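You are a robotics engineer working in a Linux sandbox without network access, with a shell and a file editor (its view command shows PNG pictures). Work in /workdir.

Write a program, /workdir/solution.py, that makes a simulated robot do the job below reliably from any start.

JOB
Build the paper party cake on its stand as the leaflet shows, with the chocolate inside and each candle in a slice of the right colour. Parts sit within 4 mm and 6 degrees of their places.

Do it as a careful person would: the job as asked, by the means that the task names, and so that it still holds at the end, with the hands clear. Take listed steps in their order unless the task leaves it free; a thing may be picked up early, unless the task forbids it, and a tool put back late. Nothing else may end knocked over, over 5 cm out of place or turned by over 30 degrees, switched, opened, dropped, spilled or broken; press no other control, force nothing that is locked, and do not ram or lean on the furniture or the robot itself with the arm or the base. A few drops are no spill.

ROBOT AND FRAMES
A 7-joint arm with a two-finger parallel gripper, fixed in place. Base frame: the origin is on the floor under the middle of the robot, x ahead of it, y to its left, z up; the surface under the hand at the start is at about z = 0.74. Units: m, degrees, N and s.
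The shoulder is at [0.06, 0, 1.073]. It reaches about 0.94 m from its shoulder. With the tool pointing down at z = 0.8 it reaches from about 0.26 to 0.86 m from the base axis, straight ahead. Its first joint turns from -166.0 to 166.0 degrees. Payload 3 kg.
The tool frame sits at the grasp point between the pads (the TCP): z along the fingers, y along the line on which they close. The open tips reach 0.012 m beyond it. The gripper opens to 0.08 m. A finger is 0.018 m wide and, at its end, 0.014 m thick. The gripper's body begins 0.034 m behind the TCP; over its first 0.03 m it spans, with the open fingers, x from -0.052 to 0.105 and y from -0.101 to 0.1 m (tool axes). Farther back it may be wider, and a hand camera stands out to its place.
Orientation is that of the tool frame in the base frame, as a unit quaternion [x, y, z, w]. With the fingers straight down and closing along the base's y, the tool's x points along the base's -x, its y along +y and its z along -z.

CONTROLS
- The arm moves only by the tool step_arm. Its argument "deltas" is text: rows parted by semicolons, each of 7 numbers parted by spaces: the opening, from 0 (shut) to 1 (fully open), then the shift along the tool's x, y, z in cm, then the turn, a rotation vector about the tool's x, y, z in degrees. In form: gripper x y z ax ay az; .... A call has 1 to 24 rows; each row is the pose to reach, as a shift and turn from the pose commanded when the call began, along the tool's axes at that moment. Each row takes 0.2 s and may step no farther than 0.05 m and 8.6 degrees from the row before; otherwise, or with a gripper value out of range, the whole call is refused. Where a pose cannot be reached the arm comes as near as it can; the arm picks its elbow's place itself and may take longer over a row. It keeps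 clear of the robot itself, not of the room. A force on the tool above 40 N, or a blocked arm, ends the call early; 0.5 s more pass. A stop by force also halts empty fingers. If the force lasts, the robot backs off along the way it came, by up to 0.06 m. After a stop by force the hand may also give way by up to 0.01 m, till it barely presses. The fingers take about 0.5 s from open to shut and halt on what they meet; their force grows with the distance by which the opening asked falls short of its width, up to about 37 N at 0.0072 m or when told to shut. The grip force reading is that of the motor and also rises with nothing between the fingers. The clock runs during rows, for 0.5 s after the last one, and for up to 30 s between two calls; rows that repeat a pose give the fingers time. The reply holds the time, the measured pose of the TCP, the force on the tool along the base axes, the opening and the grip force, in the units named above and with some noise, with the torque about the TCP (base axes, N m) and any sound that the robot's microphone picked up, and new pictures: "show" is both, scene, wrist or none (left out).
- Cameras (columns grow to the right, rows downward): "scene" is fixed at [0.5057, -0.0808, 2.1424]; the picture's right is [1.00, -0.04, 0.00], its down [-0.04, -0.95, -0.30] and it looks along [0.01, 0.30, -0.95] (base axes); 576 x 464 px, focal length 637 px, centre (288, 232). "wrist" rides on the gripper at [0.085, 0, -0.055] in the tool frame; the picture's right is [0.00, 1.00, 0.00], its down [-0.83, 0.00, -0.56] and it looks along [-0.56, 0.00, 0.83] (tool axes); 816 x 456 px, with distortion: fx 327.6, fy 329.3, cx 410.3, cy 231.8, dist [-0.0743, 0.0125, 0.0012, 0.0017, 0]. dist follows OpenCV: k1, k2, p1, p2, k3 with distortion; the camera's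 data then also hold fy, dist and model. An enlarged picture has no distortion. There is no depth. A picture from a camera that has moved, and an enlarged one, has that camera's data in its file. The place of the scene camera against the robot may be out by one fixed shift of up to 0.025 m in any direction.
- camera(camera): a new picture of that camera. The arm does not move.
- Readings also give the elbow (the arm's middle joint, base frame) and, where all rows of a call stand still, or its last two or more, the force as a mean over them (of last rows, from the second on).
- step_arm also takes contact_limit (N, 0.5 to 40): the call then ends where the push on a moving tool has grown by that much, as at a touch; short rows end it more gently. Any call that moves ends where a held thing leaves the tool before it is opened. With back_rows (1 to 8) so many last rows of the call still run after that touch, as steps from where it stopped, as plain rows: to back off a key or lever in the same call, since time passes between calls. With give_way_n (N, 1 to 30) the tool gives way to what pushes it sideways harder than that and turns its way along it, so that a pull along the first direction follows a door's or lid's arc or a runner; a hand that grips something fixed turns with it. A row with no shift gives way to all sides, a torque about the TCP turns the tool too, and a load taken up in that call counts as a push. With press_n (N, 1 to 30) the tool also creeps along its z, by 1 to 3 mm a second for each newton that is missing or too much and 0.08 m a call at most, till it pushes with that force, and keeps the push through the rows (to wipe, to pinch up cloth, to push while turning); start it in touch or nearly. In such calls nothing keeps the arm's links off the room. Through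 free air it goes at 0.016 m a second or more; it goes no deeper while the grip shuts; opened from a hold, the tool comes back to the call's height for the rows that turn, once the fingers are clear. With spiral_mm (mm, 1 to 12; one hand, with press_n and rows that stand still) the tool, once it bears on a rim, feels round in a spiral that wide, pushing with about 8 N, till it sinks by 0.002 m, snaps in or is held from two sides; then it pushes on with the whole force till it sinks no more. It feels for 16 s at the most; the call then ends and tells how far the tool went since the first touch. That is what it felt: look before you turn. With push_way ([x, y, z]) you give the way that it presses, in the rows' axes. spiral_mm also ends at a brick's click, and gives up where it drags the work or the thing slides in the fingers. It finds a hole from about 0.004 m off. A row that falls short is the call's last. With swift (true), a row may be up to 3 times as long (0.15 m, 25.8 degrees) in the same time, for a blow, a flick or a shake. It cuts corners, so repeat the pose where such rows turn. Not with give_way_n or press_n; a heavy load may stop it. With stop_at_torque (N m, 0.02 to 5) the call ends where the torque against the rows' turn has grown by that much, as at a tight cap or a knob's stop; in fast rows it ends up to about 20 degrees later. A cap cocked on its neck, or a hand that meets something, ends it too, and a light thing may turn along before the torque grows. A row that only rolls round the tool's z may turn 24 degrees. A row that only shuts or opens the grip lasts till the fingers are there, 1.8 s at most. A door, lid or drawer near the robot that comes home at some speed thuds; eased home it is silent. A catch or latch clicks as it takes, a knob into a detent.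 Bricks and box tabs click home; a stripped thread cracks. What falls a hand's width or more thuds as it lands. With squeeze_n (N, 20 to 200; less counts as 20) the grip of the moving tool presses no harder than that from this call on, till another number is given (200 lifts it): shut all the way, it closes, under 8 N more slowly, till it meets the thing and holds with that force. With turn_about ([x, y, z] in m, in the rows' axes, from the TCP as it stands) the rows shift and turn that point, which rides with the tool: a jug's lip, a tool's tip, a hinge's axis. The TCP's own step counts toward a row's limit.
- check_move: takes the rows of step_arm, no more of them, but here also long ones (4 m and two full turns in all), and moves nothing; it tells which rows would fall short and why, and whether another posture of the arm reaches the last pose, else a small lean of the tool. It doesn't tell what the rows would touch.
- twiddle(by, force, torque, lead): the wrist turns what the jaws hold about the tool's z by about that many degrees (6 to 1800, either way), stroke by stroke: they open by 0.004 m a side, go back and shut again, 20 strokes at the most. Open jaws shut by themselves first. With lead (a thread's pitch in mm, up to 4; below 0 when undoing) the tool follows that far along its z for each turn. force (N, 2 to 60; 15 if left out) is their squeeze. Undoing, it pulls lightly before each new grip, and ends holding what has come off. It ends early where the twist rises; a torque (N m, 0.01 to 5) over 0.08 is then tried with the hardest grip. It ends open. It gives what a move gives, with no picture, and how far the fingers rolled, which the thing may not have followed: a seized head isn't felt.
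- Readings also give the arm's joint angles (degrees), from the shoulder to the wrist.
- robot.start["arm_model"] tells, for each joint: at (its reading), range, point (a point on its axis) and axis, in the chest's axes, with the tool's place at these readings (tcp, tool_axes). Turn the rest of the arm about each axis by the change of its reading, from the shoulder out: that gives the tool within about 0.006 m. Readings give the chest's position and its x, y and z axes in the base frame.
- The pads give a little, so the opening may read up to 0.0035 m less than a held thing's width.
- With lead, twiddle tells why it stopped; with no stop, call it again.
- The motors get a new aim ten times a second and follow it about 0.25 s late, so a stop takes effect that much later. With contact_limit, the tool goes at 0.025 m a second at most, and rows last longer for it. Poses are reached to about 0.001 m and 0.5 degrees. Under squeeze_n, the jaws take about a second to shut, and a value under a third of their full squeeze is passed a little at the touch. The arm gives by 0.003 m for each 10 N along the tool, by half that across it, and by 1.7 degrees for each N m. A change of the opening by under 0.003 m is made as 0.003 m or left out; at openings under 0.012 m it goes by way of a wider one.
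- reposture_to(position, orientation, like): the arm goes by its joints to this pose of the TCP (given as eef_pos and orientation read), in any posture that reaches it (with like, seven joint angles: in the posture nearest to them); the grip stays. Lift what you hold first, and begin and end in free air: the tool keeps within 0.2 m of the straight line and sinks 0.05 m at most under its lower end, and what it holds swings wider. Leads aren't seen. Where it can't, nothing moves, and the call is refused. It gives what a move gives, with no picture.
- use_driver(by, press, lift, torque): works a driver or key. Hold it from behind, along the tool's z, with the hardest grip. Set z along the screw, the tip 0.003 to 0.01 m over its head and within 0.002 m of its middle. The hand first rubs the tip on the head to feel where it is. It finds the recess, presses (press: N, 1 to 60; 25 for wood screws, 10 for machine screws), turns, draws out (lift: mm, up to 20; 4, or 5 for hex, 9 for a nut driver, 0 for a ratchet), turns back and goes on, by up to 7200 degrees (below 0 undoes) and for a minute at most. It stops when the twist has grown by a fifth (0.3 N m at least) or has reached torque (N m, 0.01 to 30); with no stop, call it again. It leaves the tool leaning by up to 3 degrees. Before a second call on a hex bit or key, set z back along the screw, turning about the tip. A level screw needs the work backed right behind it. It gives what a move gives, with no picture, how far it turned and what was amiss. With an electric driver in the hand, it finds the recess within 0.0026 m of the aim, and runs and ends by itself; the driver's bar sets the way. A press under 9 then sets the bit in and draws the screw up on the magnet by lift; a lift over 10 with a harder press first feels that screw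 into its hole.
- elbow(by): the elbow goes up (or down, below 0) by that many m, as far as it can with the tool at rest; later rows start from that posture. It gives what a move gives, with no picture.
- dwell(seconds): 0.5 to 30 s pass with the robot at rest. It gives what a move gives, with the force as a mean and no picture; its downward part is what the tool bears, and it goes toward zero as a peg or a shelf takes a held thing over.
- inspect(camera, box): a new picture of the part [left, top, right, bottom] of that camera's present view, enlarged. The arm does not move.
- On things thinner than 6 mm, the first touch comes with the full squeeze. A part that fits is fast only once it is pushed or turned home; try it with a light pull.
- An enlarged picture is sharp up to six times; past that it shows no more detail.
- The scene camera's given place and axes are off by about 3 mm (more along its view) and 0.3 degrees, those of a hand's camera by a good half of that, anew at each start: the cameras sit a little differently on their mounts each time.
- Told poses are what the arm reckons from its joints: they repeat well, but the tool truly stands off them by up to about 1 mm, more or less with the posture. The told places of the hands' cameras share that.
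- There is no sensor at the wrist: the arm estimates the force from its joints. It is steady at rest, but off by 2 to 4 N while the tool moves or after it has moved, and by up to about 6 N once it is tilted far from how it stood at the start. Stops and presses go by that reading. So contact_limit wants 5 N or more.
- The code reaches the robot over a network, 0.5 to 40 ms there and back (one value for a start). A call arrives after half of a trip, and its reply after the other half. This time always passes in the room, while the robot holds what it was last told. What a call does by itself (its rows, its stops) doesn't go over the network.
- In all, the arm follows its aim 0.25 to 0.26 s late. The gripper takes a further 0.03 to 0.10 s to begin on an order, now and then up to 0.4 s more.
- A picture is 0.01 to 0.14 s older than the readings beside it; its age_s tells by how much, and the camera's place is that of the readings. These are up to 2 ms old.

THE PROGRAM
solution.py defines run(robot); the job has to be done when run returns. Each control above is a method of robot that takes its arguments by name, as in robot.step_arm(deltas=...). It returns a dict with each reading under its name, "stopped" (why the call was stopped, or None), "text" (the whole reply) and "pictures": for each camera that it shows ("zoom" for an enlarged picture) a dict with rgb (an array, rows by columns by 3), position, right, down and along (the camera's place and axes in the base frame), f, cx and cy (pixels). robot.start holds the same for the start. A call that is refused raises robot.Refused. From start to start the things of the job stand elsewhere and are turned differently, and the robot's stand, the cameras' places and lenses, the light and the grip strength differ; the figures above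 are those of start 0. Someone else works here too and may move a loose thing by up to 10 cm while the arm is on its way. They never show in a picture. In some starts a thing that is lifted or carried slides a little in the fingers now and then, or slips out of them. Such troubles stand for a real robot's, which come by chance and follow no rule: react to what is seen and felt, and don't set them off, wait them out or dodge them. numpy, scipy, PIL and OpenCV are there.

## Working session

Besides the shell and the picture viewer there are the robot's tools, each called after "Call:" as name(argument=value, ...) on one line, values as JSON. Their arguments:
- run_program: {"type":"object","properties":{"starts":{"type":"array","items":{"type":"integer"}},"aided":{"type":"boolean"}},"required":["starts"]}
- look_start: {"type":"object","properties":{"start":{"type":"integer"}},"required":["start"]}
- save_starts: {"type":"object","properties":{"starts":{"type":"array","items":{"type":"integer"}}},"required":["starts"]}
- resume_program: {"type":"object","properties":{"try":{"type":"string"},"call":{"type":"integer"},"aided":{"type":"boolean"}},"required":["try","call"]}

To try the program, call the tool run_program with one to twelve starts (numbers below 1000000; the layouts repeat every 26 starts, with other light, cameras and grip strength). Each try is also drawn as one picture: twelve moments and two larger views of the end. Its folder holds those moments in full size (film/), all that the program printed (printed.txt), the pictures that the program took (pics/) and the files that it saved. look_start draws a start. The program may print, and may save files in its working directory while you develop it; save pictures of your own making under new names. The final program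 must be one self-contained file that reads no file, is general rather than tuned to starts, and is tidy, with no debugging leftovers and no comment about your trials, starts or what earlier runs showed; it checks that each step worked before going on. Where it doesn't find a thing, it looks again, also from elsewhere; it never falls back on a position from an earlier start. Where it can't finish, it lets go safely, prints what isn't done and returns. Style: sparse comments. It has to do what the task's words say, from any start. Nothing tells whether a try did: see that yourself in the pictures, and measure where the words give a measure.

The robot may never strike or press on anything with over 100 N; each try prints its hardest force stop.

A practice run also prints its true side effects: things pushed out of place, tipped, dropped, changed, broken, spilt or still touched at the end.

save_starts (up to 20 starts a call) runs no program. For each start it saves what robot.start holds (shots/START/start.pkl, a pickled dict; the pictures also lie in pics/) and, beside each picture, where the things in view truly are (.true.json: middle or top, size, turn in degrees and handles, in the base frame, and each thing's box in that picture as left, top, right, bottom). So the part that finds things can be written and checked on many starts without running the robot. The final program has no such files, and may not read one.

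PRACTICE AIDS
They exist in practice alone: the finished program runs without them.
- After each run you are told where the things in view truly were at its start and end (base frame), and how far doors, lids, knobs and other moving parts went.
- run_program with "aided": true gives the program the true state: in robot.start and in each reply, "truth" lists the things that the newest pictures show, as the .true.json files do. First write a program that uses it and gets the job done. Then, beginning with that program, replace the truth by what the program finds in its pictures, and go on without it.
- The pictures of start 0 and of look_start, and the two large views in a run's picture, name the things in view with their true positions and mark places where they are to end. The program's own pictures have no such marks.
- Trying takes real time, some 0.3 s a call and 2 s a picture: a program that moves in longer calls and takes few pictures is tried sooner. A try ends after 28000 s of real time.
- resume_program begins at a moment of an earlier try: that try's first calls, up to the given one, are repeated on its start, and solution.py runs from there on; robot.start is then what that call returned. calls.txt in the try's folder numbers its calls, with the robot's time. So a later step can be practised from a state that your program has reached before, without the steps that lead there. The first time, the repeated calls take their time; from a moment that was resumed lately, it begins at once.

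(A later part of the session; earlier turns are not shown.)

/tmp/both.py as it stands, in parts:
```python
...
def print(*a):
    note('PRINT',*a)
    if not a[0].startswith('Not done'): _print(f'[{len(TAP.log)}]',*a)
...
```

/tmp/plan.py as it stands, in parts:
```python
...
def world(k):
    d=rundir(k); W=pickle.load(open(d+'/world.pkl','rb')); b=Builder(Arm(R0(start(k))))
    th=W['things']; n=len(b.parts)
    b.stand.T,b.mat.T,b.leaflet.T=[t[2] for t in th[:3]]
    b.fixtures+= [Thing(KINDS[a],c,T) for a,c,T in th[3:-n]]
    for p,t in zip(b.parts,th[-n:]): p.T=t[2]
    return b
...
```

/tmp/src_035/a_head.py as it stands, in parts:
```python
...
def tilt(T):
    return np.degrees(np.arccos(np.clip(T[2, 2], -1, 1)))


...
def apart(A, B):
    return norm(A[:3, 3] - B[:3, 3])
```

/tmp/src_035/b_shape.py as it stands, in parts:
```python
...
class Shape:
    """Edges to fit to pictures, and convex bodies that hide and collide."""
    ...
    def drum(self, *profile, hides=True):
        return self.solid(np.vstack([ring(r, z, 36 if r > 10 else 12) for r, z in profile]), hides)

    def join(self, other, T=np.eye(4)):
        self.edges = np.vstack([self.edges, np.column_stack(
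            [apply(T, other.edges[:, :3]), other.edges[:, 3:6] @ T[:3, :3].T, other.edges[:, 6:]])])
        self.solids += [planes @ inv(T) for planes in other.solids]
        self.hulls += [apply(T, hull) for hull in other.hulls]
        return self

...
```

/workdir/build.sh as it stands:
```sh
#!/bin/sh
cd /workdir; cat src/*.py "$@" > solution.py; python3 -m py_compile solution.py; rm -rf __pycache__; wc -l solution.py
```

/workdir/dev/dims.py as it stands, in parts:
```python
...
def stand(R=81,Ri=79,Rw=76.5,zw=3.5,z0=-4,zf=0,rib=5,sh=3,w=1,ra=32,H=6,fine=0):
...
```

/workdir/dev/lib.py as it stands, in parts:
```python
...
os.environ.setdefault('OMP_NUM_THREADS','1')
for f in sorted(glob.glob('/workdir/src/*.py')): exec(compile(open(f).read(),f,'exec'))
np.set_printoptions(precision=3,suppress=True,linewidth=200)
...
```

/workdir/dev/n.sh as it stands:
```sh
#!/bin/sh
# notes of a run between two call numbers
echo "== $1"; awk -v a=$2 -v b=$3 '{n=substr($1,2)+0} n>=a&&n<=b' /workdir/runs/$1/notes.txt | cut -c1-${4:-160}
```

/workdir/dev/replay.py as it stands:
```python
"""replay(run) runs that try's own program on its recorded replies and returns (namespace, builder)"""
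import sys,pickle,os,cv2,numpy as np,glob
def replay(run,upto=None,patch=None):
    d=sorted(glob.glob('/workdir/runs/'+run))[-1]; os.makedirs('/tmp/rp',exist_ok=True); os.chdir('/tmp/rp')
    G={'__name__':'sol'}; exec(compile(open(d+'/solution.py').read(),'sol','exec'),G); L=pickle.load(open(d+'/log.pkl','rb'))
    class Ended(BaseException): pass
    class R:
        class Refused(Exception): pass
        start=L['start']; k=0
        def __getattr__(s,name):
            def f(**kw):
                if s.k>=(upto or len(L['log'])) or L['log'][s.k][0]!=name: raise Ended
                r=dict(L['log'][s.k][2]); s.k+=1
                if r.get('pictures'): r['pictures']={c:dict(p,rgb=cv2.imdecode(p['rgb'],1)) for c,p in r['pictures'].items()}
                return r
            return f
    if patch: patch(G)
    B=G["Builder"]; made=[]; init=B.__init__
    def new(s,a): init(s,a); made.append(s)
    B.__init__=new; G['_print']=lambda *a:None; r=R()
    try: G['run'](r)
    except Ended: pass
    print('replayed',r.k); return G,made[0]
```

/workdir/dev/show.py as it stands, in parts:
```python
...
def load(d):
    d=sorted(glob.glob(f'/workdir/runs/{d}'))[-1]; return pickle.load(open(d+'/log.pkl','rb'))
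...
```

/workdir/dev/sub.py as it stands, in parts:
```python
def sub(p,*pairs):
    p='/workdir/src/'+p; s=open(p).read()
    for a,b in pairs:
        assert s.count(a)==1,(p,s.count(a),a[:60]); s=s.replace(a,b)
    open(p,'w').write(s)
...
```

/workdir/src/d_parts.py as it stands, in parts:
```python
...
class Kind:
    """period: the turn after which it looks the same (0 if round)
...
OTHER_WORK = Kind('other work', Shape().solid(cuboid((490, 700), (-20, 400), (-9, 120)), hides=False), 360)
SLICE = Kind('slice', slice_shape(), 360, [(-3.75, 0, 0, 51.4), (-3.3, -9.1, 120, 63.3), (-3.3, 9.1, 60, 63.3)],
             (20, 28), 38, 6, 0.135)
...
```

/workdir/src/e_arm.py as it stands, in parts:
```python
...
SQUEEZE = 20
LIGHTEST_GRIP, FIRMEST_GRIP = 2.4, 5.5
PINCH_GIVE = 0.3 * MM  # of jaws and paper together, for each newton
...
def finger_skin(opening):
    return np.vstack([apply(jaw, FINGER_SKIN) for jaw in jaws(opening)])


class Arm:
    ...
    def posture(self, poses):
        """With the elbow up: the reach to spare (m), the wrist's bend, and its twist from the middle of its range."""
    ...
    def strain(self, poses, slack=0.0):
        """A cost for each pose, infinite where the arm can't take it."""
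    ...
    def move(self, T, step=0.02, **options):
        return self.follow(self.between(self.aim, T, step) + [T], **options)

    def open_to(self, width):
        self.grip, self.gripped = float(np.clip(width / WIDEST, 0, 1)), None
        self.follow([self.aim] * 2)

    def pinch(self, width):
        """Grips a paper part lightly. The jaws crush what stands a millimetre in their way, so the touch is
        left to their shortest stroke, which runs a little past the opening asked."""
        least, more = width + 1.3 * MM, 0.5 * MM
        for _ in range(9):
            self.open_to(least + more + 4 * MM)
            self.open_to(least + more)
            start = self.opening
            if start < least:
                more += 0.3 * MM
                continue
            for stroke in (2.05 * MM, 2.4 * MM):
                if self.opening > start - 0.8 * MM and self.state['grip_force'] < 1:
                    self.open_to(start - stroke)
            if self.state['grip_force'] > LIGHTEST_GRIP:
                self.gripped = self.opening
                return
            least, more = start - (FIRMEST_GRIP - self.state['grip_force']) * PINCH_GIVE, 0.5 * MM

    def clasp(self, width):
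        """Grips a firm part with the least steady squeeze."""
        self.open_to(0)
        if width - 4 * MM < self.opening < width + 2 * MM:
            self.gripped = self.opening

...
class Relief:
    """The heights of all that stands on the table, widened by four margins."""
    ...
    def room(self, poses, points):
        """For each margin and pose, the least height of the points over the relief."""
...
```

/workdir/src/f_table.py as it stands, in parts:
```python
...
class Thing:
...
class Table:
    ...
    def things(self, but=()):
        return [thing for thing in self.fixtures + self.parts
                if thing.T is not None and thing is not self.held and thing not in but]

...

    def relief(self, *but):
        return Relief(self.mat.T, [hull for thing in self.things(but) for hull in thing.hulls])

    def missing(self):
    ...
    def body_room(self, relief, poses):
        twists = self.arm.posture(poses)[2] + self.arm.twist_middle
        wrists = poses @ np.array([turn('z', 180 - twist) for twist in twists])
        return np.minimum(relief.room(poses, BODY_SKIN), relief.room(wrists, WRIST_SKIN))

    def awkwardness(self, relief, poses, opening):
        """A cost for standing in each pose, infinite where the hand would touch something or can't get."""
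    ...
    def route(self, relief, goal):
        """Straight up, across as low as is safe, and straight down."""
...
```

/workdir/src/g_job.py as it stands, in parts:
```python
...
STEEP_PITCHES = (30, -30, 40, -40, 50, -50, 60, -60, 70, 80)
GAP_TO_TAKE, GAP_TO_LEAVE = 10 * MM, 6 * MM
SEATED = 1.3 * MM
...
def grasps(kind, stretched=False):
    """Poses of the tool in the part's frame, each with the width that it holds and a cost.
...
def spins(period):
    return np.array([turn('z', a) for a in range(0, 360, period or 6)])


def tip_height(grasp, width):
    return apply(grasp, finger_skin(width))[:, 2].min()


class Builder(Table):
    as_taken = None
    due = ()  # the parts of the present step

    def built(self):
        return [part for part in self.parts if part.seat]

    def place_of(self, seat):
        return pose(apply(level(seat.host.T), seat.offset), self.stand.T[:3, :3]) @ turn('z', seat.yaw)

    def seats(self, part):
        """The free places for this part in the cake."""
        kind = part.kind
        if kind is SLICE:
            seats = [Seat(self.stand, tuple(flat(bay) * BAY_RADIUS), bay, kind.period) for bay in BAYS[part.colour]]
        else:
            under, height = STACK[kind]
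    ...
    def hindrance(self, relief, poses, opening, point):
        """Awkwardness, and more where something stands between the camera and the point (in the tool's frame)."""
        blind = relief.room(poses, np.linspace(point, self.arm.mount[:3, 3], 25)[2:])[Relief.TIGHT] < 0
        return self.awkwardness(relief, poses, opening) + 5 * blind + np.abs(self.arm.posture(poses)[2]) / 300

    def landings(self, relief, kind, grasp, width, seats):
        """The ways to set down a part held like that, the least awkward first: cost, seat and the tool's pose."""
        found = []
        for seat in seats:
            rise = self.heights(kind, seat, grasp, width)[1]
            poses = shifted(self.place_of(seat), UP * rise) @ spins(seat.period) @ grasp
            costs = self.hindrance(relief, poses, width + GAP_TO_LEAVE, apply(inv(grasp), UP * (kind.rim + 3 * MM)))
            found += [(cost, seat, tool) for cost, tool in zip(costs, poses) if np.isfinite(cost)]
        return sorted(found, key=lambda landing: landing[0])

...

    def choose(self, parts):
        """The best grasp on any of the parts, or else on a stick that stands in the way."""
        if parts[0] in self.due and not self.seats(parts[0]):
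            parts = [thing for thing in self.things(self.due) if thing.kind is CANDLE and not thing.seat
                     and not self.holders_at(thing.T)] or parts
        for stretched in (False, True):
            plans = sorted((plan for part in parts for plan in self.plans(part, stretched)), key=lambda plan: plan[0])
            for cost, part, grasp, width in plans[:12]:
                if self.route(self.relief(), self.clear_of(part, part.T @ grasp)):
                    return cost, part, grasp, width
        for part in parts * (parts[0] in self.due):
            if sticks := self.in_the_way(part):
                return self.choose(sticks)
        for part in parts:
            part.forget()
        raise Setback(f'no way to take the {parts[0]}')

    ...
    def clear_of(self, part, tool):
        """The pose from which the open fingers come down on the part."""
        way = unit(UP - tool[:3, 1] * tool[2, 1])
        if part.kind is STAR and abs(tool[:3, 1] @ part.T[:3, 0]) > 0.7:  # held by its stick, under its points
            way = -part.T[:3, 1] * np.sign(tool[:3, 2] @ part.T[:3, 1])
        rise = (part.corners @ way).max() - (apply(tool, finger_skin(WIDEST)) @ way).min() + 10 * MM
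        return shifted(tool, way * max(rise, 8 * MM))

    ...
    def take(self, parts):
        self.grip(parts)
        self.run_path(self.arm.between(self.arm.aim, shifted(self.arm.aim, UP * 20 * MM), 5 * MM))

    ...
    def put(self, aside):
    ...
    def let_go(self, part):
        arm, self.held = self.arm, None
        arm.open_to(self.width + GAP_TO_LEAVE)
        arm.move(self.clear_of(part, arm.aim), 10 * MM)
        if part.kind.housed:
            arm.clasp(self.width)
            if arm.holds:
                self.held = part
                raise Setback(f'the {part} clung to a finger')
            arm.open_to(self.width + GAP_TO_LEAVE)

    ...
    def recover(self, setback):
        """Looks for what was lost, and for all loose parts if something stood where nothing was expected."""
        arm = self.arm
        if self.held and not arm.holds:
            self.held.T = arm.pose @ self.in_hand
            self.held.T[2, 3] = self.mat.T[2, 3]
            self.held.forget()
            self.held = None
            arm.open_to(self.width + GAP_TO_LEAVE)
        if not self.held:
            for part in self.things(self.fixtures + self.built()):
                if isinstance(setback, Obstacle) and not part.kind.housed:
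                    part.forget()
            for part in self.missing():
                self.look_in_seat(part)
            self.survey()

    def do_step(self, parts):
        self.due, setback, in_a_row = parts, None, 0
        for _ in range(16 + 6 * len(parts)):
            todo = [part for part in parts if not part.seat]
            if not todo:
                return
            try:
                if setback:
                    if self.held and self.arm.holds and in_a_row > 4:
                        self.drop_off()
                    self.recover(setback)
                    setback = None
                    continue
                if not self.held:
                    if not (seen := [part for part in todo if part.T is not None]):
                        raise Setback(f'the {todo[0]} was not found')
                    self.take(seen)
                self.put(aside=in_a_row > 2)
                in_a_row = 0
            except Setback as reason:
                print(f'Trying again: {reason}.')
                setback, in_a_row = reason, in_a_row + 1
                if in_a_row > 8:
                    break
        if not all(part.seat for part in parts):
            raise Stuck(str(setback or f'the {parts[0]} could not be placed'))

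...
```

```bash
cd /workdir; cat dev/sub.py; cat > /tmp/p.py <<'EOF'
exec(open('/workdir/dev/sub.py').read())
sub('src/e_arm.py',
("LIGHTEST_GRIP, FIRMEST_GRIP = 2.4, 5.5","LIGHTEST_GRIP, GOOD_GRIP, FIRMEST_GRIP = 1.6, 2.4, 5.5"),
("least, more = width + 1.3 * MM, 0.5 * MM\n","least, more, enough = width + 1.3 * MM, 0.5 * MM, GOOD_GRIP\n"),
("""            if self.state['grip_force'] > LIGHTEST_GRIP:
                self.gripped = self.opening
                return
            least, more = start - (FIRMEST_GRIP - self.state['grip_force']) * PINCH_GIVE, 0.5 * MM
""","""            force = self.state['grip_force']
            if force > enough:
                self.gripped = self.opening
                return
            least, more = start - (FIRMEST_GRIP - force) * PINCH_GIVE, 0.5 * MM
            if force > 1:
                enough = max(enough - 0.3, LIGHTEST_GRIP)
"""))
sub('src/g_job.py',
("GAP_TO_TAKE, GAP_TO_LEAVE = 10 * MM, 6 * MM","GAP_TO_TAKE, GAP_TO_LEAVE, GAP_TO_PEEL = 10 * MM, 6 * MM, 20 * MM"),
("""    due = ()  # the parts of the present step
""","""    due = ()  # the parts of the present step
    clung = False  # a stick that clings to a pad is peeled off in a holder

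    @property
    def gap(self):
        return GAP_TO_PEEL if self.clung else GAP_TO_LEAVE
"""),
("costs = self.hindrance(relief, poses, width + GAP_TO_LEAVE, apply","costs = self.hindrance(relief, poses, width + self.gap, apply"),
("""        arm.open_to(self.width + GAP_TO_LEAVE)
        arm.move(self.clear_of(part, arm.aim), 10 * MM)
        if part.kind.housed:
            arm.clasp(self.width)
            if arm.holds:
                self.held = part
""","""        arm.open_to(self.width + self.gap)
        arm.move(self.clear_of(part, arm.aim), 10 * MM)
        if part.kind.housed:
            arm.clasp(self.width)
            self.clung = arm.holds
            if self.clung:
                self.held = part
"""),
("self.put(aside=in_a_row > 2)","self.put(aside=self.clung or in_a_row > 2)"),
("""            self.held = None
            arm.open_to(self.width + GAP_TO_LEAVE)
""","""            self.held, self.clung = None, False
            arm.open_to(self.width + GAP_TO_LEAVE)
"""))
EOF
python /tmp/p.py; grep -E "CHOOSE|PRINT" runs/039_start126/notes.txt | cut -c1-140 | head -20; grep -E "CHOOSE|PRINT" runs/038_start126/notes.txt | cut -c1-140 | head -12
```

```text
def sub(p,*pairs):
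    p='/workdir/src/'+p; s=open(p).read()
    for a,b in pairs:
        assert s.count(a)==1,(p,s.count(a),a[:60]); s=s.replace(a,b)
    open(p,'w').write(s)
def redef(p,name,text):
    """replaces the def of that name (up to the next def/class/comment at the same or lower indent)"""
    import re
    p='/workdir/src/'+p; s=open(p).read()
    m=re.search(r'^( *)def '+name+r'\(.*\n(?:(?:\1 +\S.*)?\n)*',s,re.M); assert m,name
    old=m.group(0); tail=len(old)-len(old.rstrip('\n'))
    s=s[:m.start()]+(text.strip('\n')+'\n'*tail if text.strip() else '')+s[m.end():]; open(p,'w').write(s)
[39] CHOOSE pink slice cost 0.1 pitch 0 w 51 tip 20.0 r 0.78
[60] CHOOSE pink slice cost 0.3 pitch 0 w 51 tip 20.0 r 0.68
[80] CHOOSE pink slice cost 1.8 pitch 20 w 51 tip 20.0 r 0.51
[101] CHOOSE brown slice cost 1.2 pitch 0 w 51 tip 20.0 r 0.68
[126] CHOOSE brown slice cost 2.2 pitch 10 w 51 tip 20.0 r 0.60
[146] PRINT Trying again: no way to take the brown slice.
[150] PRINT Trying again: no way to take the brown slice.
[154] PRINT Trying again: no way to take the brown slice.
[157] PRINT Trying again: no way to take the brown slice.
[160] PRINT Trying again: no way to take the brown slice.
[164] PRINT Trying again: no way to take the brown slice.
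[167] PRINT Trying again: no way to take the brown slice.
[170] PRINT Trying again: no way to take the brown slice.
[174] PRINT Trying again: no way to take the brown slice.
[174] PRINT Stopped: no way to take the brown slice.
[174] PRINT Not done: the brown slice is not in its place.
[174] PRINT Not done: the teal round tier box is not in its place.
[174] PRINT Not done: the gold chocolate is not in its place.
[174] PRINT Not done: the white lid is not in its place.
[174] PRINT Not done: the pink top tier is not in its place.
[39] CHOOSE pink slice cost 0.1 pitch 0 w 51 tip 20.0 r 0.78
[58] CHOOSE pink slice cost 0.3 pitch 0 w 51 tip 20.0 r 0.68
[78] CHOOSE pink slice cost 1.8 pitch 20 w 51 tip 20.0 r 0.51
[101] CHOOSE brown slice cost 1.2 pitch 0 w 51 tip 20.0 r 0.68
[126] CHOOSE brown slice cost 2.5 pitch 0 w 51 tip 20.0 r 0.60
[148] CHOOSE brown slice cost 40.4 pitch -20 w 63 tip 20.0 r 0.84
[172] CHOOSE brown slice cost 3.3 pitch 0 w 51 tip 20.0 r 0.57
[196] CHOOSE teal round tier box cost 4.8 pitch 40 w 58 tip 34.0 r 0.88
[223] CHOOSE gold chocolate cost 10.4 pitch 10 w 28 tip 6.0 r 0.88
[227] PRINT Trying again: the gold chocolate has to be taken another way.
[227] CHOOSE gold chocolate cost 10.3 pitch -10 w 28 tip 6.0 r 0.88
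[253] CHOOSE white lid cost 3.9 pitch 40 w 58 tip 8.5 r 0.73Traceback (most recent call last):
  File "/tmp/p.py", line 2, in <module>
    sub('src/e_arm.py',
    ~~~^^^^^^^^^^^^^^^^
    ("LIGHTEST_GRIP, FIRMEST_GRIP = 2.4, 5.5","LIGHTEST_GRIP, GOOD_GRIP, FIRMEST_GRIP = 1.6, 2.4, 5.5"),
    ^^^^^^^^^^^^^^^^^^^^^^^^^^^^^^^^^^^^^^^^^^^^^^^^^^^^^^^^^^^^^^^^^^^^^^^^^^^^^^^^^^^^^^^^^^^^^^^^^^^^
    ...<11 lines>...
                    enough = max(enough - 0.3, LIGHTEST_GRIP)
                    ^^^^^^^^^^^^^^^^^^^^^^^^^^^^^^^^^^^^^^^^^
    """))
    ^^^^^
  File "<string>", line 2, in sub
FileNotFoundError: [Errno 2] No such file or directory: '/workdir/src/src/e_arm.py'
```

View /workdir/runs/039_start126/film.png

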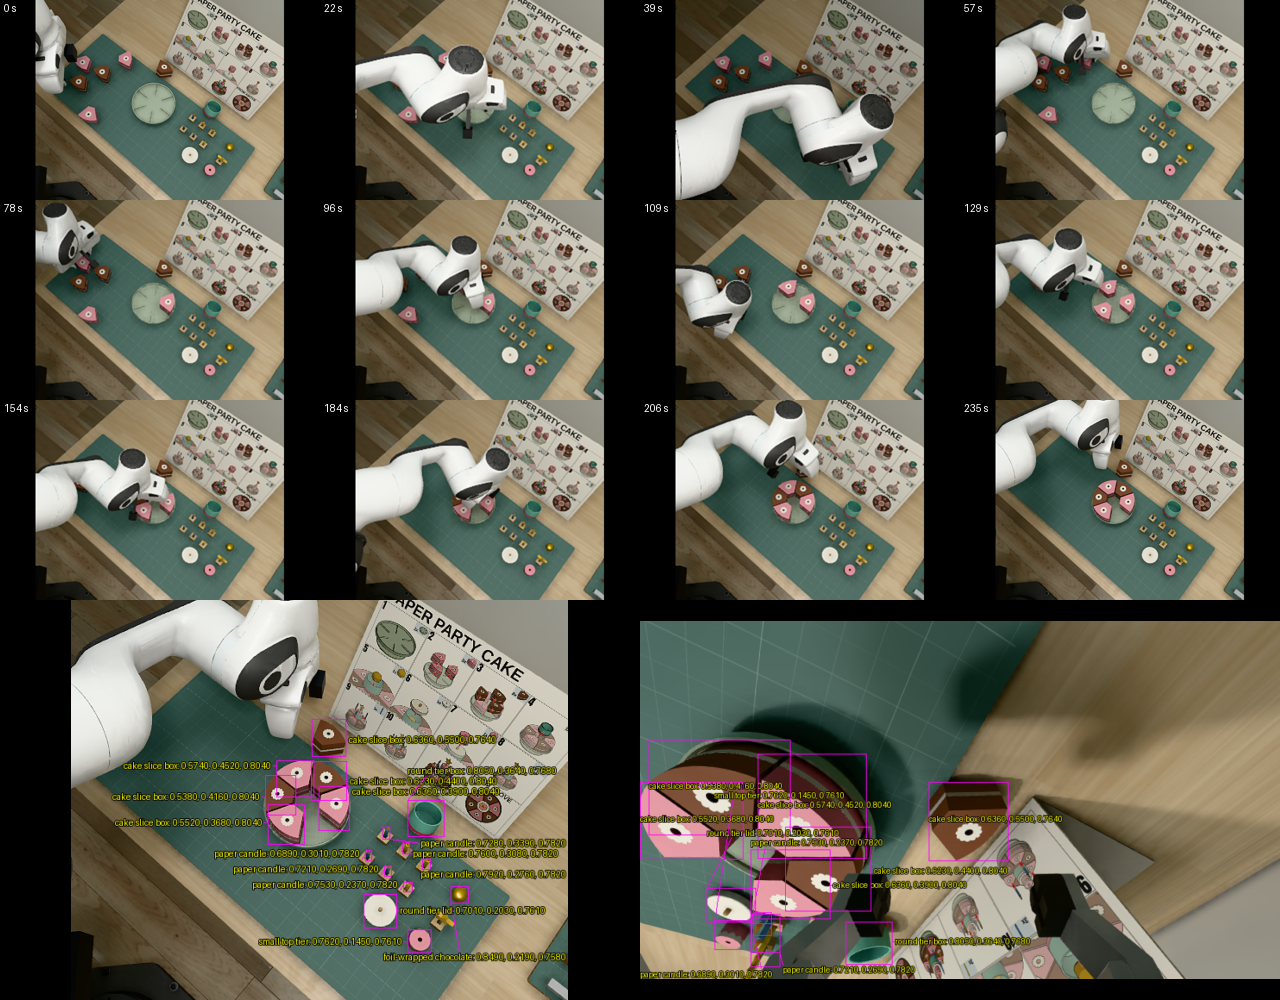

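```bash
cd /workdir; sed -i "s#sub('src/#sub('#" /tmp/p.py; python /tmp/p.py && grep -n "clung\|GOOD_GRIP" src/*.py | cut -c1-140
cat > /tmp/r126.py <<'EOF'
import sys; sys.path.insert(0,'/workdir/dev')
from replay import *
def patch(G):
    B=G['Builder']; ch=B.choose
    def choose(s,parts):
        if len(s.built())==5:
            import dill
        return ch(s,parts)
G,b=replay('039_start126',146)
globals().update({k:v for k,v in G.items() if not k.startswith('__') and k not in('print','replay')})
for p in b.parts[:6]: print(p,p.seat and 'seated',None if p.T is None else (p.T[:3,3].round(3),round(tilt(p.T),1)),p.lost_at)
print('leaflet',(inv(b.mat.T)@b.leaflet.T).round(3))
EOF
export OMP_NUM_THREADS=1; time python /tmp/r126.py
```

```text
src/e_arm.py:6:LIGHTEST_GRIP, GOOD_GRIP, FIRMEST_GRIP = 1.6, 2.4, 5.5
src/e_arm.py:151:        least, more, enough = width + 1.3 * MM, 0.5 * MM, GOOD_GRIP
src/g_job.py:51:    clung = False  # a stick that clings to a pad is peeled off in a holder
src/g_job.py:55:        return GAP_TO_PEEL if self.clung else GAP_TO_LEAVE
src/g_job.py:352:            self.clung = arm.holds
src/g_job.py:353:            if self.clung:
src/g_job.py:355:                raise Setback(f'the {part} clung to a finger')
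src/g_job.py:455:            self.held, self.clung = None, False
src/g_job.py:482:                self.put(aside=self.clung or in_a_row > 2)
replayed 146
pink slice seated (array([0.572, 0.456, 0.785]), np.float64(0.0)) None
pink slice seated (array([0.549, 0.365, 0.785]), np.float64(0.0)) None
pink slice seated (array([0.639, 0.39 , 0.785]), np.float64(0.0)) None
brown slice None None [0.6351 0.5512 0.744 ]
brown slice seated (array([0.625, 0.443, 0.785]), np.float64(0.0)) None
brown slice seated (array([0.535, 0.417, 0.785]), np.float64(0.1)) None
leaflet [[ 1.     0.013 -0.     0.103]
 [-0.013  1.     0.     0.187]
 [ 0.    -0.     1.    -0.005]
 [ 0.     0.     0.     1.   ]]
real	0m18.259s
user	0m17.924s
sys	0m0.268s
```

```bash
cd /workdir; cat > dev/state.py <<'EOF'
"""state(run,n) -> (G of the CURRENT src, builder) with the world of that try at the first choose() from call n on"""
import sys,pickle,glob,os,numpy as np
sys.path.insert(0,'/workdir/dev')
from replay import replay
def state(run,n):
    f=f'/tmp/state_{run}_{n}.pkl'
    if not os.path.exists(f):
        class Halt(BaseException): pass
        got={}
        def patch(G):
            B=G['Builder']; ch=B.choose
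            def choose(s,parts):
                if s.arm.calls>=n:
                    allp=s.fixtures+s.parts
                    got.update(things=[(x.kind.name,x.colour,x.T,x.shape is x.kind.housed,x.seat and (allp.index(x.seat.host),*x.seat[1:])) for x in allp],nf=len(s.fixtures),
                        state={k:v for k,v in s.arm.state.items() if k!='pictures'},aim=s.arm.aim,grip=s.arm.grip,fix=s.arm.fix,due=[s.parts.index(p) for p in s.due],start=s.arm.robot.start)
                    raise Halt
                return ch(s,parts)
            B.choose=choose
        try: replay(run,None,patch)
        except Halt: pass
        pickle.dump(got,open(f,'wb'))
    D=pickle.load(open(f,'rb')); G={'__name__':'s'}
    exec(''.join(open(p).read()+'\n\n' for p in sorted(glob.glob('/workdir/src/*.py'))),G)
    class R: start=D['start']
    b=G['Builder'](G['Arm'](R)); a=b.arm; a.state,a.aim,a.grip,a.fix=D['state'],D['aim'],D['grip'],D['fix']
    K={v.name:v for v in G.values() if isinstance(v,G['Kind'])}
    b.fixtures+=[G['Thing'](K[t[0]]) for t in D['things'][3:D['nf']]]
    allp=b.fixtures+b.parts
    for x,(k,c,T,h,seat) in zip(allp,D['things']):
        x.T=T; x.shape=x.kind.housed if h else x.kind.shape; x.seat=seat and G['Seat'](allp[seat[0]],*seat[1:])
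    b.due=[b.parts[i] for i in D['due']]
    return G,b
EOF
cat > /tmp/r126.py <<'EOF'
exec(open('/workdir/dev/state.py').read())
G,b=state('039_start126',140)
globals().update({k:v for k,v in G.items() if not k.startswith('__')})
p=b.parts[3]; print(p,(inv(b.mat.T)@p.T).round(3),tilt(p.T))
relief=b.relief(p); rows=[]
for st in (False,True):
  for grasp,width,cost in grasps(p.kind,st):
    T=(p.T@grasp)[None]; s=b.arm.strain(T)[0]
    tips=relief.room(T,finger_skin(width+GAP_TO_TAKE))[:,0]/MM; body=b.body_room(relief,T)[:,0]/MM
    rows.append((min(tips[0]-0.8,body[1]-3),s,st,round(float(np.degrees(np.arcsin(grasp[2,0])))),width/MM,round(tip_height(grasp,width)/MM),tips.round(),body.round(),cost,[round(float(x[0]),3) for x in b.arm.posture(T)],grasp))
rows.sort(key=lambda r:-r[0])
print(len(rows),sum(np.isfinite(r[1]) for r in rows))
for r in [r for r in rows if np.isfinite(r[1])][:12]: print(*[np.round(x,1) if isinstance(x,float) else x for x in r[:-1]], bool(b.route(b.relief(),b.clear_of(p,p.T@r[-1]))))
print('unreachable but clear'); 
for r in [r for r in rows if not np.isfinite(r[1])][:5]: print(*[np.round(x,1) if isinstance(x,float) else x for x in r[:-1]])
EOF
export OMP_NUM_THREADS=1; time python /tmp/r126.py
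```

```text
brown slice [[ 0.125 -0.992 -0.    -0.069]
 [ 0.973  0.123  0.194  0.139]
 [-0.192 -0.024  0.981 -0.005]
 [ 0.     0.     0.     1.   ]] 11.1824613592567
588 86
-0.21720076 1.2 False -20 63.3 28 [27. 27. 11. -5.] [4. 3. 2. 1.] 6.5 [0.015, 55.952, 90.182] True
-1.881653 1.2 False 20 63.3 28 [27. 27. 11. -5.] [  4.   1.  -7. -22.] 5.5 [0.015, 55.952, -89.818] True
-2.365695 0.0 True 30 63.3 28 [27. 27. 27.  6.] [1. 1. 1. 0.] 8.3 [0.041, 42.057, -78.598] True
-3.2927556 0.0 False 30 63.3 28 [ 27.  27.  13. -10.] [-0. -0. -0. -1.] 6.3 [0.036, 42.786, -79.454] True
-3.2927556 0.0 True 30 63.3 28 [ 27.  27.  13. -10.] [-0. -0. -0. -1.] 6.3 [0.036, 42.786, -79.454] True
-4.3926773 0.0 True -30 63.3 28 [27. 27. 27.  6.] [-1. -1. -1. -3.] 9.8 [0.041, 42.057, 101.402] True
-4.6440673 0.0 False -30 63.3 28 [ 27.  27.  13. -10.] [-2. -2. -2. -4.] 7.8 [0.036, 42.786, 100.546] True
-4.6440673 0.0 True -30 63.3 28 [ 27.  27.  13. -10.] [-2. -2. -2. -4.] 7.8 [0.036, 42.786, 100.546] True
-7.977204 0.1 True 40 63.3 28 [27. 27. 27.  8.] [-5. -5. -5. -9.] 9.3 [0.054, 34.344, -63.143] True
-8.065321 1.1 False -20 63.3 20 [ 19.  19.  19. -13.] [-5. -5. -6. -7.] 5.0 [0.016, 55.168, 90.405] True
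-8.904257 0.0 False 40 63.3 28 [26. 26.  8. -8.] [-6. -6. -6. -6.] 7.3 [0.05, 34.71, -64.239] True
-8.904257 0.0 True 40 63.3 28 [26. 26.  8. -8.] [-6. -6. -6. -6.] 7.3 [0.05, 34.71, -64.239] True
unreachable but clear
13.016348 inf False 30 63.3 28 [29. 28. 27.  8.] [ 25.  16.   6. -16.] 6.3 [0.048, 35.084, -176.17]
13.016348 inf True 30 63.3 28 [29. 28. 27.  8.] [ 25.  16.   6. -16.] 6.3 [0.048, 35.084, -176.17]
5.9360027 inf False 0 63.3 28 [25. 25. 25. -3.] [ 19.   9.   9. -36.] 4.5 [-0.04, 83.837, 81.431]
4.4161735 inf False 30 63.3 20 [21. 20. 19.  7.] [ 16.   7. -10. -24.] 4.8 [0.048, 34.438, -176.568]
4.4161735 inf True 30 63.3 20 [21. 20. 19.  7.] [ 16.   7. -10. -24.] 4.8 [0.048, 34.438, -176.568]
real	0m19.737s
user	0m19.552s
sys	0m0.186s
```

```bash
cd /workdir; cat /tmp/plan.py; cp /tmp/plan.py dev/plan.py; cp /tmp/clear.py dev/clear.py; ls runs | awk -F_start '{print $2%26}' | sort -n | uniq -c | tr '\n' ' '; sed -n 1,100p src/b_shape.py | grep -n "def \|^class"
```

```text
exec(open('/workdir/dev/lib.py').read())
class R0:
    def __init__(s,st): s.start=st
def world(k):
    d=rundir(k); W=pickle.load(open(d+'/world.pkl','rb')); b=Builder(Arm(R0(start(k))))
    th=W['things']; n=len(b.parts)
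    b.stand.T,b.mat.T,b.leaflet.T=[t[2] for t in th[:3]]
    b.fixtures+= [Thing(KINDS[a],c,T) for a,c,T in th[3:-n]]
    for p,t in zip(b.parts,th[-n:]): p.T=t[2]
    return b
def simulate(b):
    out=[]
    for kind,colour,count in STEPS:
        for _ in range(count+4):
            b.due=[p for p in b.parts if (p.kind,p.colour)==(kind,colour)]; todo=[p for p in b.due if not p.seat and p.T is not None]
            if not todo: break
            try:
                c,p,g,w=b.choose(todo); b.held=p; rel=b.relief()
                for n,places in enumerate((b.seats,b.sockets,b.waysides)):
                    c2,seat,tool=(b.landings(rel,p.kind,g,w,places(p))+[(0,None,None)])[0]
                    if seat: break
                b.held=None
                if c>7 or n or (kind is CANDLE and 0): out.append(f"{p.kind.name[:2]}{c:.0f}/{c2:.0f}p{np.degrees(np.arcsin(g[2,0])):.0f}"+('s' if w>0.06 else '')+['','>sock','>mat'][n])
                p.T=tool@inv(g); p.T[2,3]=b.place_of(seat)[2,3]
                if n==0: p.seat=seat
            except Setback as e:
                out.append(kind.name[:2]+'NONE'); p=todo[0]; p.T=np.eye(4); p.seat=b.seats(p)[0]; p.T=b.place_of(p.seat)
    return out
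if __name__=='__main__':
  for k in map(int,sys.argv[1:]):
    t0=time.time(); print(k,*simulate(world(k)),'%.0fs'%(time.time()-t0),flush=True)
      7 0       4 1       6 2      11 3       3 4       3 5       5 6       7 7       5 8       6 9       2 10       3 11       3 12       5 13       3 14       3 15       5 16       4 17      12 18       5 19       3 20       7 21       3 22       2 23       2 24       3 25 3:def planes_of(points, grow=0.0):
8:def ring(r, z, n):
13:def cuboid(x, y, z):
17:def skin_of(points, step):
27:class Shape:
30:    def __init__(self, smooth=False):
35:    def add(self, points, along, weight, inside):
40:    def line(self, a, b, weight=1.0, step=2.0, inside=0):
46:    def loop(self, corners, weight=1.0, step=2.0, inside=0):
51:    def circle(self, r, z, n, weight=1.0, x=0.0, arc=180.0, inside=0):
56:    def cone(self, r0, z0, r1, z1, n, weight=1.0):
61:    def solid(self, points, hides=True):
67:    def drum(self, *profile, hides=True):
70:    def join(self, other, T=np.eye(4)):
78:    def corners(self):
82:    def bulk(self):
85:    def solids_at(self, T):
88:    def outline(self, eye):
```

```bash
cd /workdir; cat dev/lib.py | head -30; cat > /tmp/hem.py <<'EOF'
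exec(open('/workdir/dev/plan.py').read().split("if __name__")[0])
CAKE=Kind('cake',Shape().drum((78,0),(78,42)).drum((31,0),(31,108)))
def best(b,p,relief):
    for st in (False,True):
        c=min(cost+b.awkwardness(relief,p.T@spins(p.kind.period)@g,w+GAP_TO_TAKE).min() for g,w,cost in grasps(p.kind,st))
        if np.isfinite(c): return c+20*st
    return np.inf
for k in range(26):
    b=world(k); cake=Thing(CAKE,T=b.stand.T); out=[]; t0=time.time()
    for p in b.parts:
        if p.T is None or p.kind.housed or apart(p.T,cake.T)>0.22: continue
        hulls=[h for t in b.things([p]) for h in t.hulls]
        a,c=best(b,p,Relief(b.mat.T,hulls)),best(b,p,Relief(b.mat.T,hulls+cake.hulls))
        if c>a+2 or c>8: out.append(f'{p.colour[:2]}{p.kind.name[:3]} d{apart(p.T,cake.T)/MM:.0f} {a:.0f}>{c:.0f}')
    print(k,*out,'%.0fs'%(time.time()-t0),flush=True)
EOF
export OMP_NUM_THREADS=1; python /tmp/hem.py
```

```text
import sys,pickle,json,glob,time,os
os.environ.setdefault('OMP_NUM_THREADS','1')
for f in sorted(glob.glob('/workdir/src/*.py')): exec(compile(open(f).read(),f,'exec'))
np.set_printoptions(precision=3,suppress=True,linewidth=200)
def V(f,fix=np.eye(4)):
    if f.endswith('.pkl'):
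        r=pickle.load(open(f,'rb')); return View(list(r['pictures'].values())[0])
    p=json.load(open(f[:-4]+'.json')); p['rgb']=cv2.imread(f)[...,::-1]; return View(p)
def start(k): return pickle.load(open(f'/workdir/shots/{k}/start.pkl','rb'))
def truth(k): return json.load(open(f'/workdir/shots/{k}/pics/000_scene.true.json'))['things']
def draw(view,items,blockers=(),im=None,r=20):
    im=view.rgb.copy() if im is None else im
    for shape,T in items:
        e=find_edges(view,shape,T,0.6*MM,blockers)
        if e is None: continue
        for p,t,o in zip(view.project(apply(T,e['local'])),e['trust'],e['offset']):
            cv2.circle(im,(int(p[0]*16),int(p[1]*16)),r,(0,0,255) if t>0.3 and abs(o)<max(1.2,.3*MM*e['scale']) else (255,0,0),-1,cv2.LINE_AA,4)
    return im
def sheet(ims,name,cols=2,flip=True,scale=1,labels=None):
    H=max(i.shape[0] for i in ims);W=max(i.shape[1] for i in ims)
    m=np.zeros((H*((len(ims)+cols-1)//cols),W*cols,3),np.uint8)
    for k,i in enumerate(ims):
        m[k//cols*H:k//cols*H+i.shape[0],k%cols*W:k%cols*W+i.shape[1]]=i[::-1,::-1] if flip else i
        if labels: cv2.putText(m,str(labels[k]),(k%cols*W+4,k//cols*H+int(16/scale)),0,.5/scale,(255,255,0),max(1,int(1/scale+.5)))
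    cv2.imwrite(name,cv2.resize(m,None,fx=scale,fy=scale,interpolation=cv2.INTER_AREA)[...,::-1])
PAL=dict(pink=(255,120,200),brown=(140,70,20),teal=(0,255,255),gold=(255,220,0),white=(255,255,255),blue=(0,0,255),pale=(120,255,120),mat=(20,60,50))
def paint(view):
    im=np.zeros_like(view.rgb)
    for n,m in list(colour_masks(view).items())[::-1]: im[m]=PAL[n]
    return im
0 1s
1 1s
2 0s
3 1s
4 brsli d164 1>5 1s
5 1s
6 0s
7 1s
8 1s
9 1s
10 pisli d165 2>6 1s
11 pisli d193 1>4 0s
12 1s
13 1s
14 pisli d164 3>10 1s
15 1s
16 0s
17 0s
18 1s
19 1s
20 0s
21 brsli d188 1>3 0s
22 brsli d160 6>inf 0s
23 1s
24 1s
25 1s
```

```bash
cd /workdir; cat > /tmp/p.py <<'EOF'
exec(open('/workdir/dev/sub.py').read())
sub('d_parts.py',
("SLICE = Kind(","CAKE = Kind('cake', Shape().drum((78, 0), (78, 42)).drum((31, 0), (31, 108)))\nSLICE = Kind("))
sub('f_table.py',
("""    def relief(self, *but):
        return Relief(self.mat.T, [hull for thing in self.things(but) for hull in thing.hulls])
""","""    def relief(self, *but, also=()):
        return Relief(self.mat.T, [hull for thing in [*self.things(but), *also] for hull in thing.hulls])
"""))
sub('g_job.py',
("""    def choose(self, parts):
""","""    def hemmed_in(self):
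        \"\"\"The loose parts that can be taken now, but no longer once the cake has grown.\"\"\"
        def can_take(part, *also):
            relief, poses = self.relief(part, also=also), part.T @ spins(part.kind.period)
            return any(np.isfinite(self.awkwardness(relief, poses @ grasp, width + GAP_TO_TAKE)).any()
                       for grasp, width, _ in grasps(part.kind))

        cake = Thing(CAKE, T=self.stand.T)
        near = [part for part in self.things(self.fixtures + self.built()) if apart(part.T, cake.T) < 0.22]
        return [part for part in near if not part.kind.housed and not can_take(part, cake) and can_take(part)]

    def choose(self, parts):
"""),
("""        self.due, setback, in_a_row = parts, None, 0
""","""        self.due, setback, in_a_row = parts, None, 0
        urgent = self.hemmed_in() if parts[0].kind is SLICE else []
"""),
("""                    self.take(seen)
""","""                    first, urgent = [part for part in urgent[:1] if part.T is not None], urgent[1:]
                    self.take(first or seen)
"""))
EOF
python /tmp/p.py; ./build.sh dev/job_run.py; python -c "import ast;ast.parse(open('solution.py').read())"
```

```text
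1744 solution.py
```

Call:
run_program(starts=[126,122])

```text
start 126: the program ran to its end; ended at 625 s after 454 calls; force stops 0; side effects: none; picture: runs/046_start126/film.png
truly, at the start (base frame, m): cake slice box middle [0.488, 0.604, 0.768], turned 86.0 degrees; paper candle middle [0.728, 0.339, 0.782], turned -45.0 degrees; cake slice box middle [0.399, 0.554, 0.768], turned -45.0 degrees; paper candle middle [0.76, 0.308, 0.782], turned -45.0 degrees; cake slice box middle [0.321, 0.604, 0.768], turned -46.0 degrees; paper candle middle [0.721, 0.269, 0.782], turned -45.0 degrees; cake slice box middle [0.308, 0.519, 0.768], turned -37.0 degrees; paper candle middle [0.792, 0.276, 0.782], turned -45.0 degrees; cake slice box middle [0.346, 0.382, 0.768], turned -21.0 degrees; paper candle middle [0.689, 0.301, 0.782], turned -45.0 degrees; cake slice box middle [0.636, 0.55, 0.764], turned 128.0 degrees; paper candle middle [0.753, 0.237, 0.782], turned -45.0 degrees; round tier box middle [0.805, 0.364, 0.768], turned 98.0 degrees; foil-wrapped chocolate middle [0.849, 0.219, 0.758], turned -45.0 degrees; round tier lid middle [0.701, 0.203, 0.761], turned -10.0 degrees; small top tier middle [0.762, 0.145, 0.761], turned -73.0 degrees
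truly, at the end (base frame, m): cake slice box middle [0.636, 0.391, 0.804], turned 75.0 degrees; paper candle middle [0.572, 0.457, 0.842], turned 114.0 degrees; cake slice box middle [0.538, 0.416, 0.804], turned -105.0 degrees; paper candle middle [0.535, 0.416, 0.842], turned -8.0 degrees; cake slice box middle [0.573, 0.453, 0.804], turned -164.0 degrees; paper candle middle [0.639, 0.39, 0.842], turned -174.0 degrees; cake slice box middle [0.624, 0.439, 0.804], turned 135.0 degrees; paper candle middle [0.602, 0.35, 0.842], turned 40.0 degrees; cake slice box middle [0.551, 0.367, 0.804], turned -45.0 degrees; paper candle middle [0.548, 0.364, 0.842], turned -87.0 degrees; cake slice box middle [0.601, 0.354, 0.804], turned 15.0 degrees; paper candle middle [0.627, 0.441, 0.842], turned 71.0 degrees; round tier box middle [0.587, 0.403, 0.835], turned 6.0 degrees; round tier lid middle [0.587, 0.403, 0.863], turned -147.0 degrees; small top tier middle [0.586, 0.403, 0.878], turned 125.0 degrees; star topper middle [0.587, 0.403, 0.909], turned -43.0 degrees
calls 454 cpu 39 clock 624.9

start 122: the program ran to its end; ended at 592 s after 443 calls; force stops 0; side effects: none; picture: runs/046_start122/film.png
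truly, at the start (base frame, m): cake slice box middle [0.452, 0.621, 0.768], turned -45.0 degrees; paper candle middle [0.658, 0.41, 0.782], turned -45.0 degrees; cake slice box middle [0.328, 0.625, 0.768], turned -45.0 degrees; paper candle middle [0.689, 0.378, 0.782], turned -45.0 degrees; cake slice box middle [0.195, 0.688, 0.768], turned 1.0 degrees; paper candle middle [0.651, 0.339, 0.782], turned -45.0 degrees; cake slice box middle [0.392, 0.561, 0.768], turned -45.0 degrees; paper candle middle [0.721, 0.346, 0.782], turned -45.0 degrees; cake slice box middle [0.223, 0.491, 0.768], turned 102.0 degrees; paper candle middle [0.619, 0.371, 0.782], turned -45.0 degrees; cake slice box middle [0.388, 0.685, 0.768], turned -45.0 degrees; paper candle middle [0.682, 0.308, 0.782], turned -45.0 degrees; round tier box middle [0.339, 0.385, 0.771], turned -18.0 degrees; foil-wrapped chocolate middle [0.83, 0.284, 0.758], turned -153.0 degrees; round tier lid middle [0.631, 0.122, 0.761], turned -105.0 degrees; small top tier middle [0.654, 0.251, 0.761], turned 84.0 degrees
truly, at the end (base frame, m): cake slice box middle [0.481, 0.439, 0.804], turned -45.0 degrees; paper candle middle [0.568, 0.461, 0.842], turned 146.0 degrees; cake slice box middle [0.468, 0.488, 0.804], turned -105.0 degrees; paper candle middle [0.464, 0.489, 0.842], turned 5.0 degrees; cake slice box middle [0.504, 0.523, 0.804], turned -165.0 degrees; paper candle middle [0.503, 0.527, 0.842], turned 17.0 degrees; cake slice box middle [0.553, 0.51, 0.804], turned 135.0 degrees; paper candle middle [0.53, 0.422, 0.842], turned -27.0 degrees; cake slice box middle [0.565, 0.461, 0.804], turned 75.0 degrees; paper candle middle [0.478, 0.436, 0.842], turned -93.0 degrees; cake slice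 box middle [0.529, 0.425, 0.804], turned 15.0 degrees; paper candle middle [0.556, 0.513, 0.842], turned 68.0 degrees; round tier box middle [0.518, 0.475, 0.835], turned 21.0 degrees; round tier lid middle [0.518, 0.475, 0.863], turned -75.0 degrees; small top tier middle [0.517, 0.475, 0.878], turned 143.0 degrees; star topper middle [0.518, 0.475, 0.909], turned -45.0 degrees
[127] Trying again: the brown slice did not go home.
calls 443 cpu 36 clock 592.2
```

```bash
cd /workdir; sh dev/n.sh 046_start122 105 140 150; printf '\nLIGHTEST_GRIP=2.4\nBuilder.hemmed_in=lambda s:[]\n' | cat dev/job_run.py - > /tmp/both.py; ./build.sh /tmp/both.py
```

```text
== 046_start122
[107]  sight [ 0.7  0.3 -0.1] [-0.  0. -0.] [0.97]
[109] step 6 stop: None F [0.6 0.8 0.4] z 0.7784 open 61.1 
[110]  sight [-0.2 -0.1 -0.2] [ 0.1 -0.  -0. ] [0.94]
[116] step None stop: stopped in row 2: the held thing left the tool; the commanded pose is now the measured one F [0.2 0.4 0.3] z 0.7788 open 49.6 
[117]  pinch None tries 2 49.6/21.1N
[120]  held [ 0.7  0.  -0.2] [0.3 0.3 0.1] [0.85, 0.85] open 49.6/21.3
[120]  cake [ 0.3 -0.1 -0.1] [ 0.  0. -0.]  [0.93]
[121] step 8 stop: None F [ 1.3 -0.3  1.6] z 0.8556 open 49.6 
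[122]  held [ 0.  0. -0.] [-0. -0.  0.] [0.83, 0.83] open 49.6/22.2
[122]  cake [-0.3  0.1  0.1] [ 0.  0. -0.]  [0.93]
[123] step 6 stop: in row 10 F [-0.3 -0.3  1.5] z 0.8178 open 49.2 
[124]  held [ 0.6 -0.1 -0.3] [ 0.   0.2 -0.3] [0.88, 0.88] open 49.2/21.5
[124]  cake [-0.1 -0.2 -0.2] [ 0.  0. -0.]  [0.88]
[125] step 10 stop: in row 3: F [-0.5  0.5  0. ] z 0.8168 open 49.2 
[126]  held [-0.1 -0.2 -0.2] [ 0.3  0.  -0.1] [0.91, 0.91] open 49.2/21.4
[126]  cake [ 0.   0.2 -0.1] [ 0.   0.  -0.1]  [0.88]
[126]  left 2.9
[127] PRINT Trying again: the brown slice did not go home.
[129]  held [-0.4  0.1  0.2] [-0.  -0.1  0.2] [0.84, 0.84] open 49.2/21.3
[129]  cake [ 0.3  0.1 -0.1] [0. 0. 0.]  [0.93]
[130] step 8 stop: None F [-0.3  0.5  0.4] z 0.8555 open 49.2 
[131]  held [ 0.1 -0.  -0. ] [0. 0. 0.] [0.85, 0.85] open 49.2/21.7
[131]  cake [-0.1 -0.2  0.1] [0. 0. 0.]  [0.93]
[132] step 8 stop: None F [-0.2  0.3  0.7] z 0.8550 open 49.2 
[133]  held [-0.1  0.   0. ] [-0. -0. -0.] [0.86, 0.86] open 49.2/21.1
[133]  cake [-0.   0.1 -0.1] [0. 0. 0.]  [0.93]
[134] step 6 stop: in row 10 F [-0.6  0.2 -0.9] z 0.8176 open 49.2 
[135]  held [ 0.5 -0.  -0.2] [-0.   0.1 -0. ] [0.88, 0.88] open 49.2/21.0
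[135]  cake [-0.1  0.1 -0. ] [ 0.  0. -0.]  [0.88]
[136] step 10 stop: in row 3: F [-0.1  0.1  0.5] z 0.8144 open 49.2 
[137]  held [ 0.2 -0.1 -0.2] [ 0.2  0.3 -0.2] [0.91, 0.72] open 49.2/21.5
[137]  cake [0.1 0.1 0.1] [ 0.  0. -0.]  [0.89]
[137]  left 0.6
[140]  cake [-0.   0.1 -0.2] [ 0.   0.  -0.1]  [0.89]
[140]  SITS  stand True [-0.  -0.4 -0. ] tilt 0.1 yaw 0.3 [0.89, 0.91]
[140]  SITS  stand True [-0.  -0.4 -0. ] tilt 0.1 yaw 0.3 []
[140] CHOOSE brown slice cost 1.4 pitch 0 w 51 tip 20.0 r 0.78
1747 solution.py
```

Call:
run_program(starts=[122])

```text
start 122: the program ran to its end; ended at 592 s after 453 calls; force stops 0; side effects: none; picture: runs/047_start122/film.png
truly, at the start (base frame, m): cake slice box middle [0.452, 0.621, 0.768], turned -45.0 degrees; paper candle middle [0.658, 0.41, 0.782], turned -45.0 degrees; cake slice box middle [0.328, 0.625, 0.768], turned -45.0 degrees; paper candle middle [0.689, 0.378, 0.782], turned -45.0 degrees; cake slice box middle [0.195, 0.688, 0.768], turned 1.0 degrees; paper candle middle [0.651, 0.339, 0.782], turned -45.0 degrees; cake slice box middle [0.392, 0.561, 0.768], turned -45.0 degrees; paper candle middle [0.721, 0.346, 0.782], turned -45.0 degrees; cake slice box middle [0.223, 0.491, 0.768], turned 102.0 degrees; paper candle middle [0.619, 0.371, 0.782], turned -45.0 degrees; cake slice box middle [0.388, 0.685, 0.768], turned -45.0 degrees; paper candle middle [0.682, 0.308, 0.782], turned -45.0 degrees; round tier box middle [0.339, 0.385, 0.771], turned -18.0 degrees; foil-wrapped chocolate middle [0.83, 0.284, 0.758], turned -153.0 degrees; round tier lid middle [0.631, 0.122, 0.761], turned -105.0 degrees; small top tier middle [0.654, 0.251, 0.761], turned 84.0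 degrees
truly, at the end (base frame, m): cake slice box middle [0.481, 0.438, 0.804], turned -46.0 degrees; paper candle middle [0.569, 0.46, 0.842], turned 146.0 degrees; cake slice box middle [0.468, 0.487, 0.804], turned -105.0 degrees; paper candle middle [0.464, 0.488, 0.842], turned 3.0 degrees; cake slice box middle [0.504, 0.523, 0.804], turned -165.0 degrees; paper candle middle [0.503, 0.527, 0.842], turned 17.0 degrees; cake slice box middle [0.553, 0.51, 0.804], turned 135.0 degrees; paper candle middle [0.53, 0.422, 0.842], turned -26.0 degrees; cake slice box middle [0.566, 0.461, 0.804], turned 75.0 degrees; paper candle middle [0.479, 0.435, 0.842], turned -87.0 degrees; cake slice box middle [0.529, 0.425, 0.804], turned 15.0 degrees; paper candle middle [0.556, 0.513, 0.842], turned 62.0 degrees; round tier box middle [0.518, 0.475, 0.835], turned 23.0 degrees; round tier lid middle [0.517, 0.475, 0.863], turned -71.0 degrees; small top tier middle [0.517, 0.476, 0.878], turned 145.0 degrees; star topper middle [0.518, 0.476, 0.909], turned -45.0 degrees
calls 453 cpu 31 clock 592.3
```

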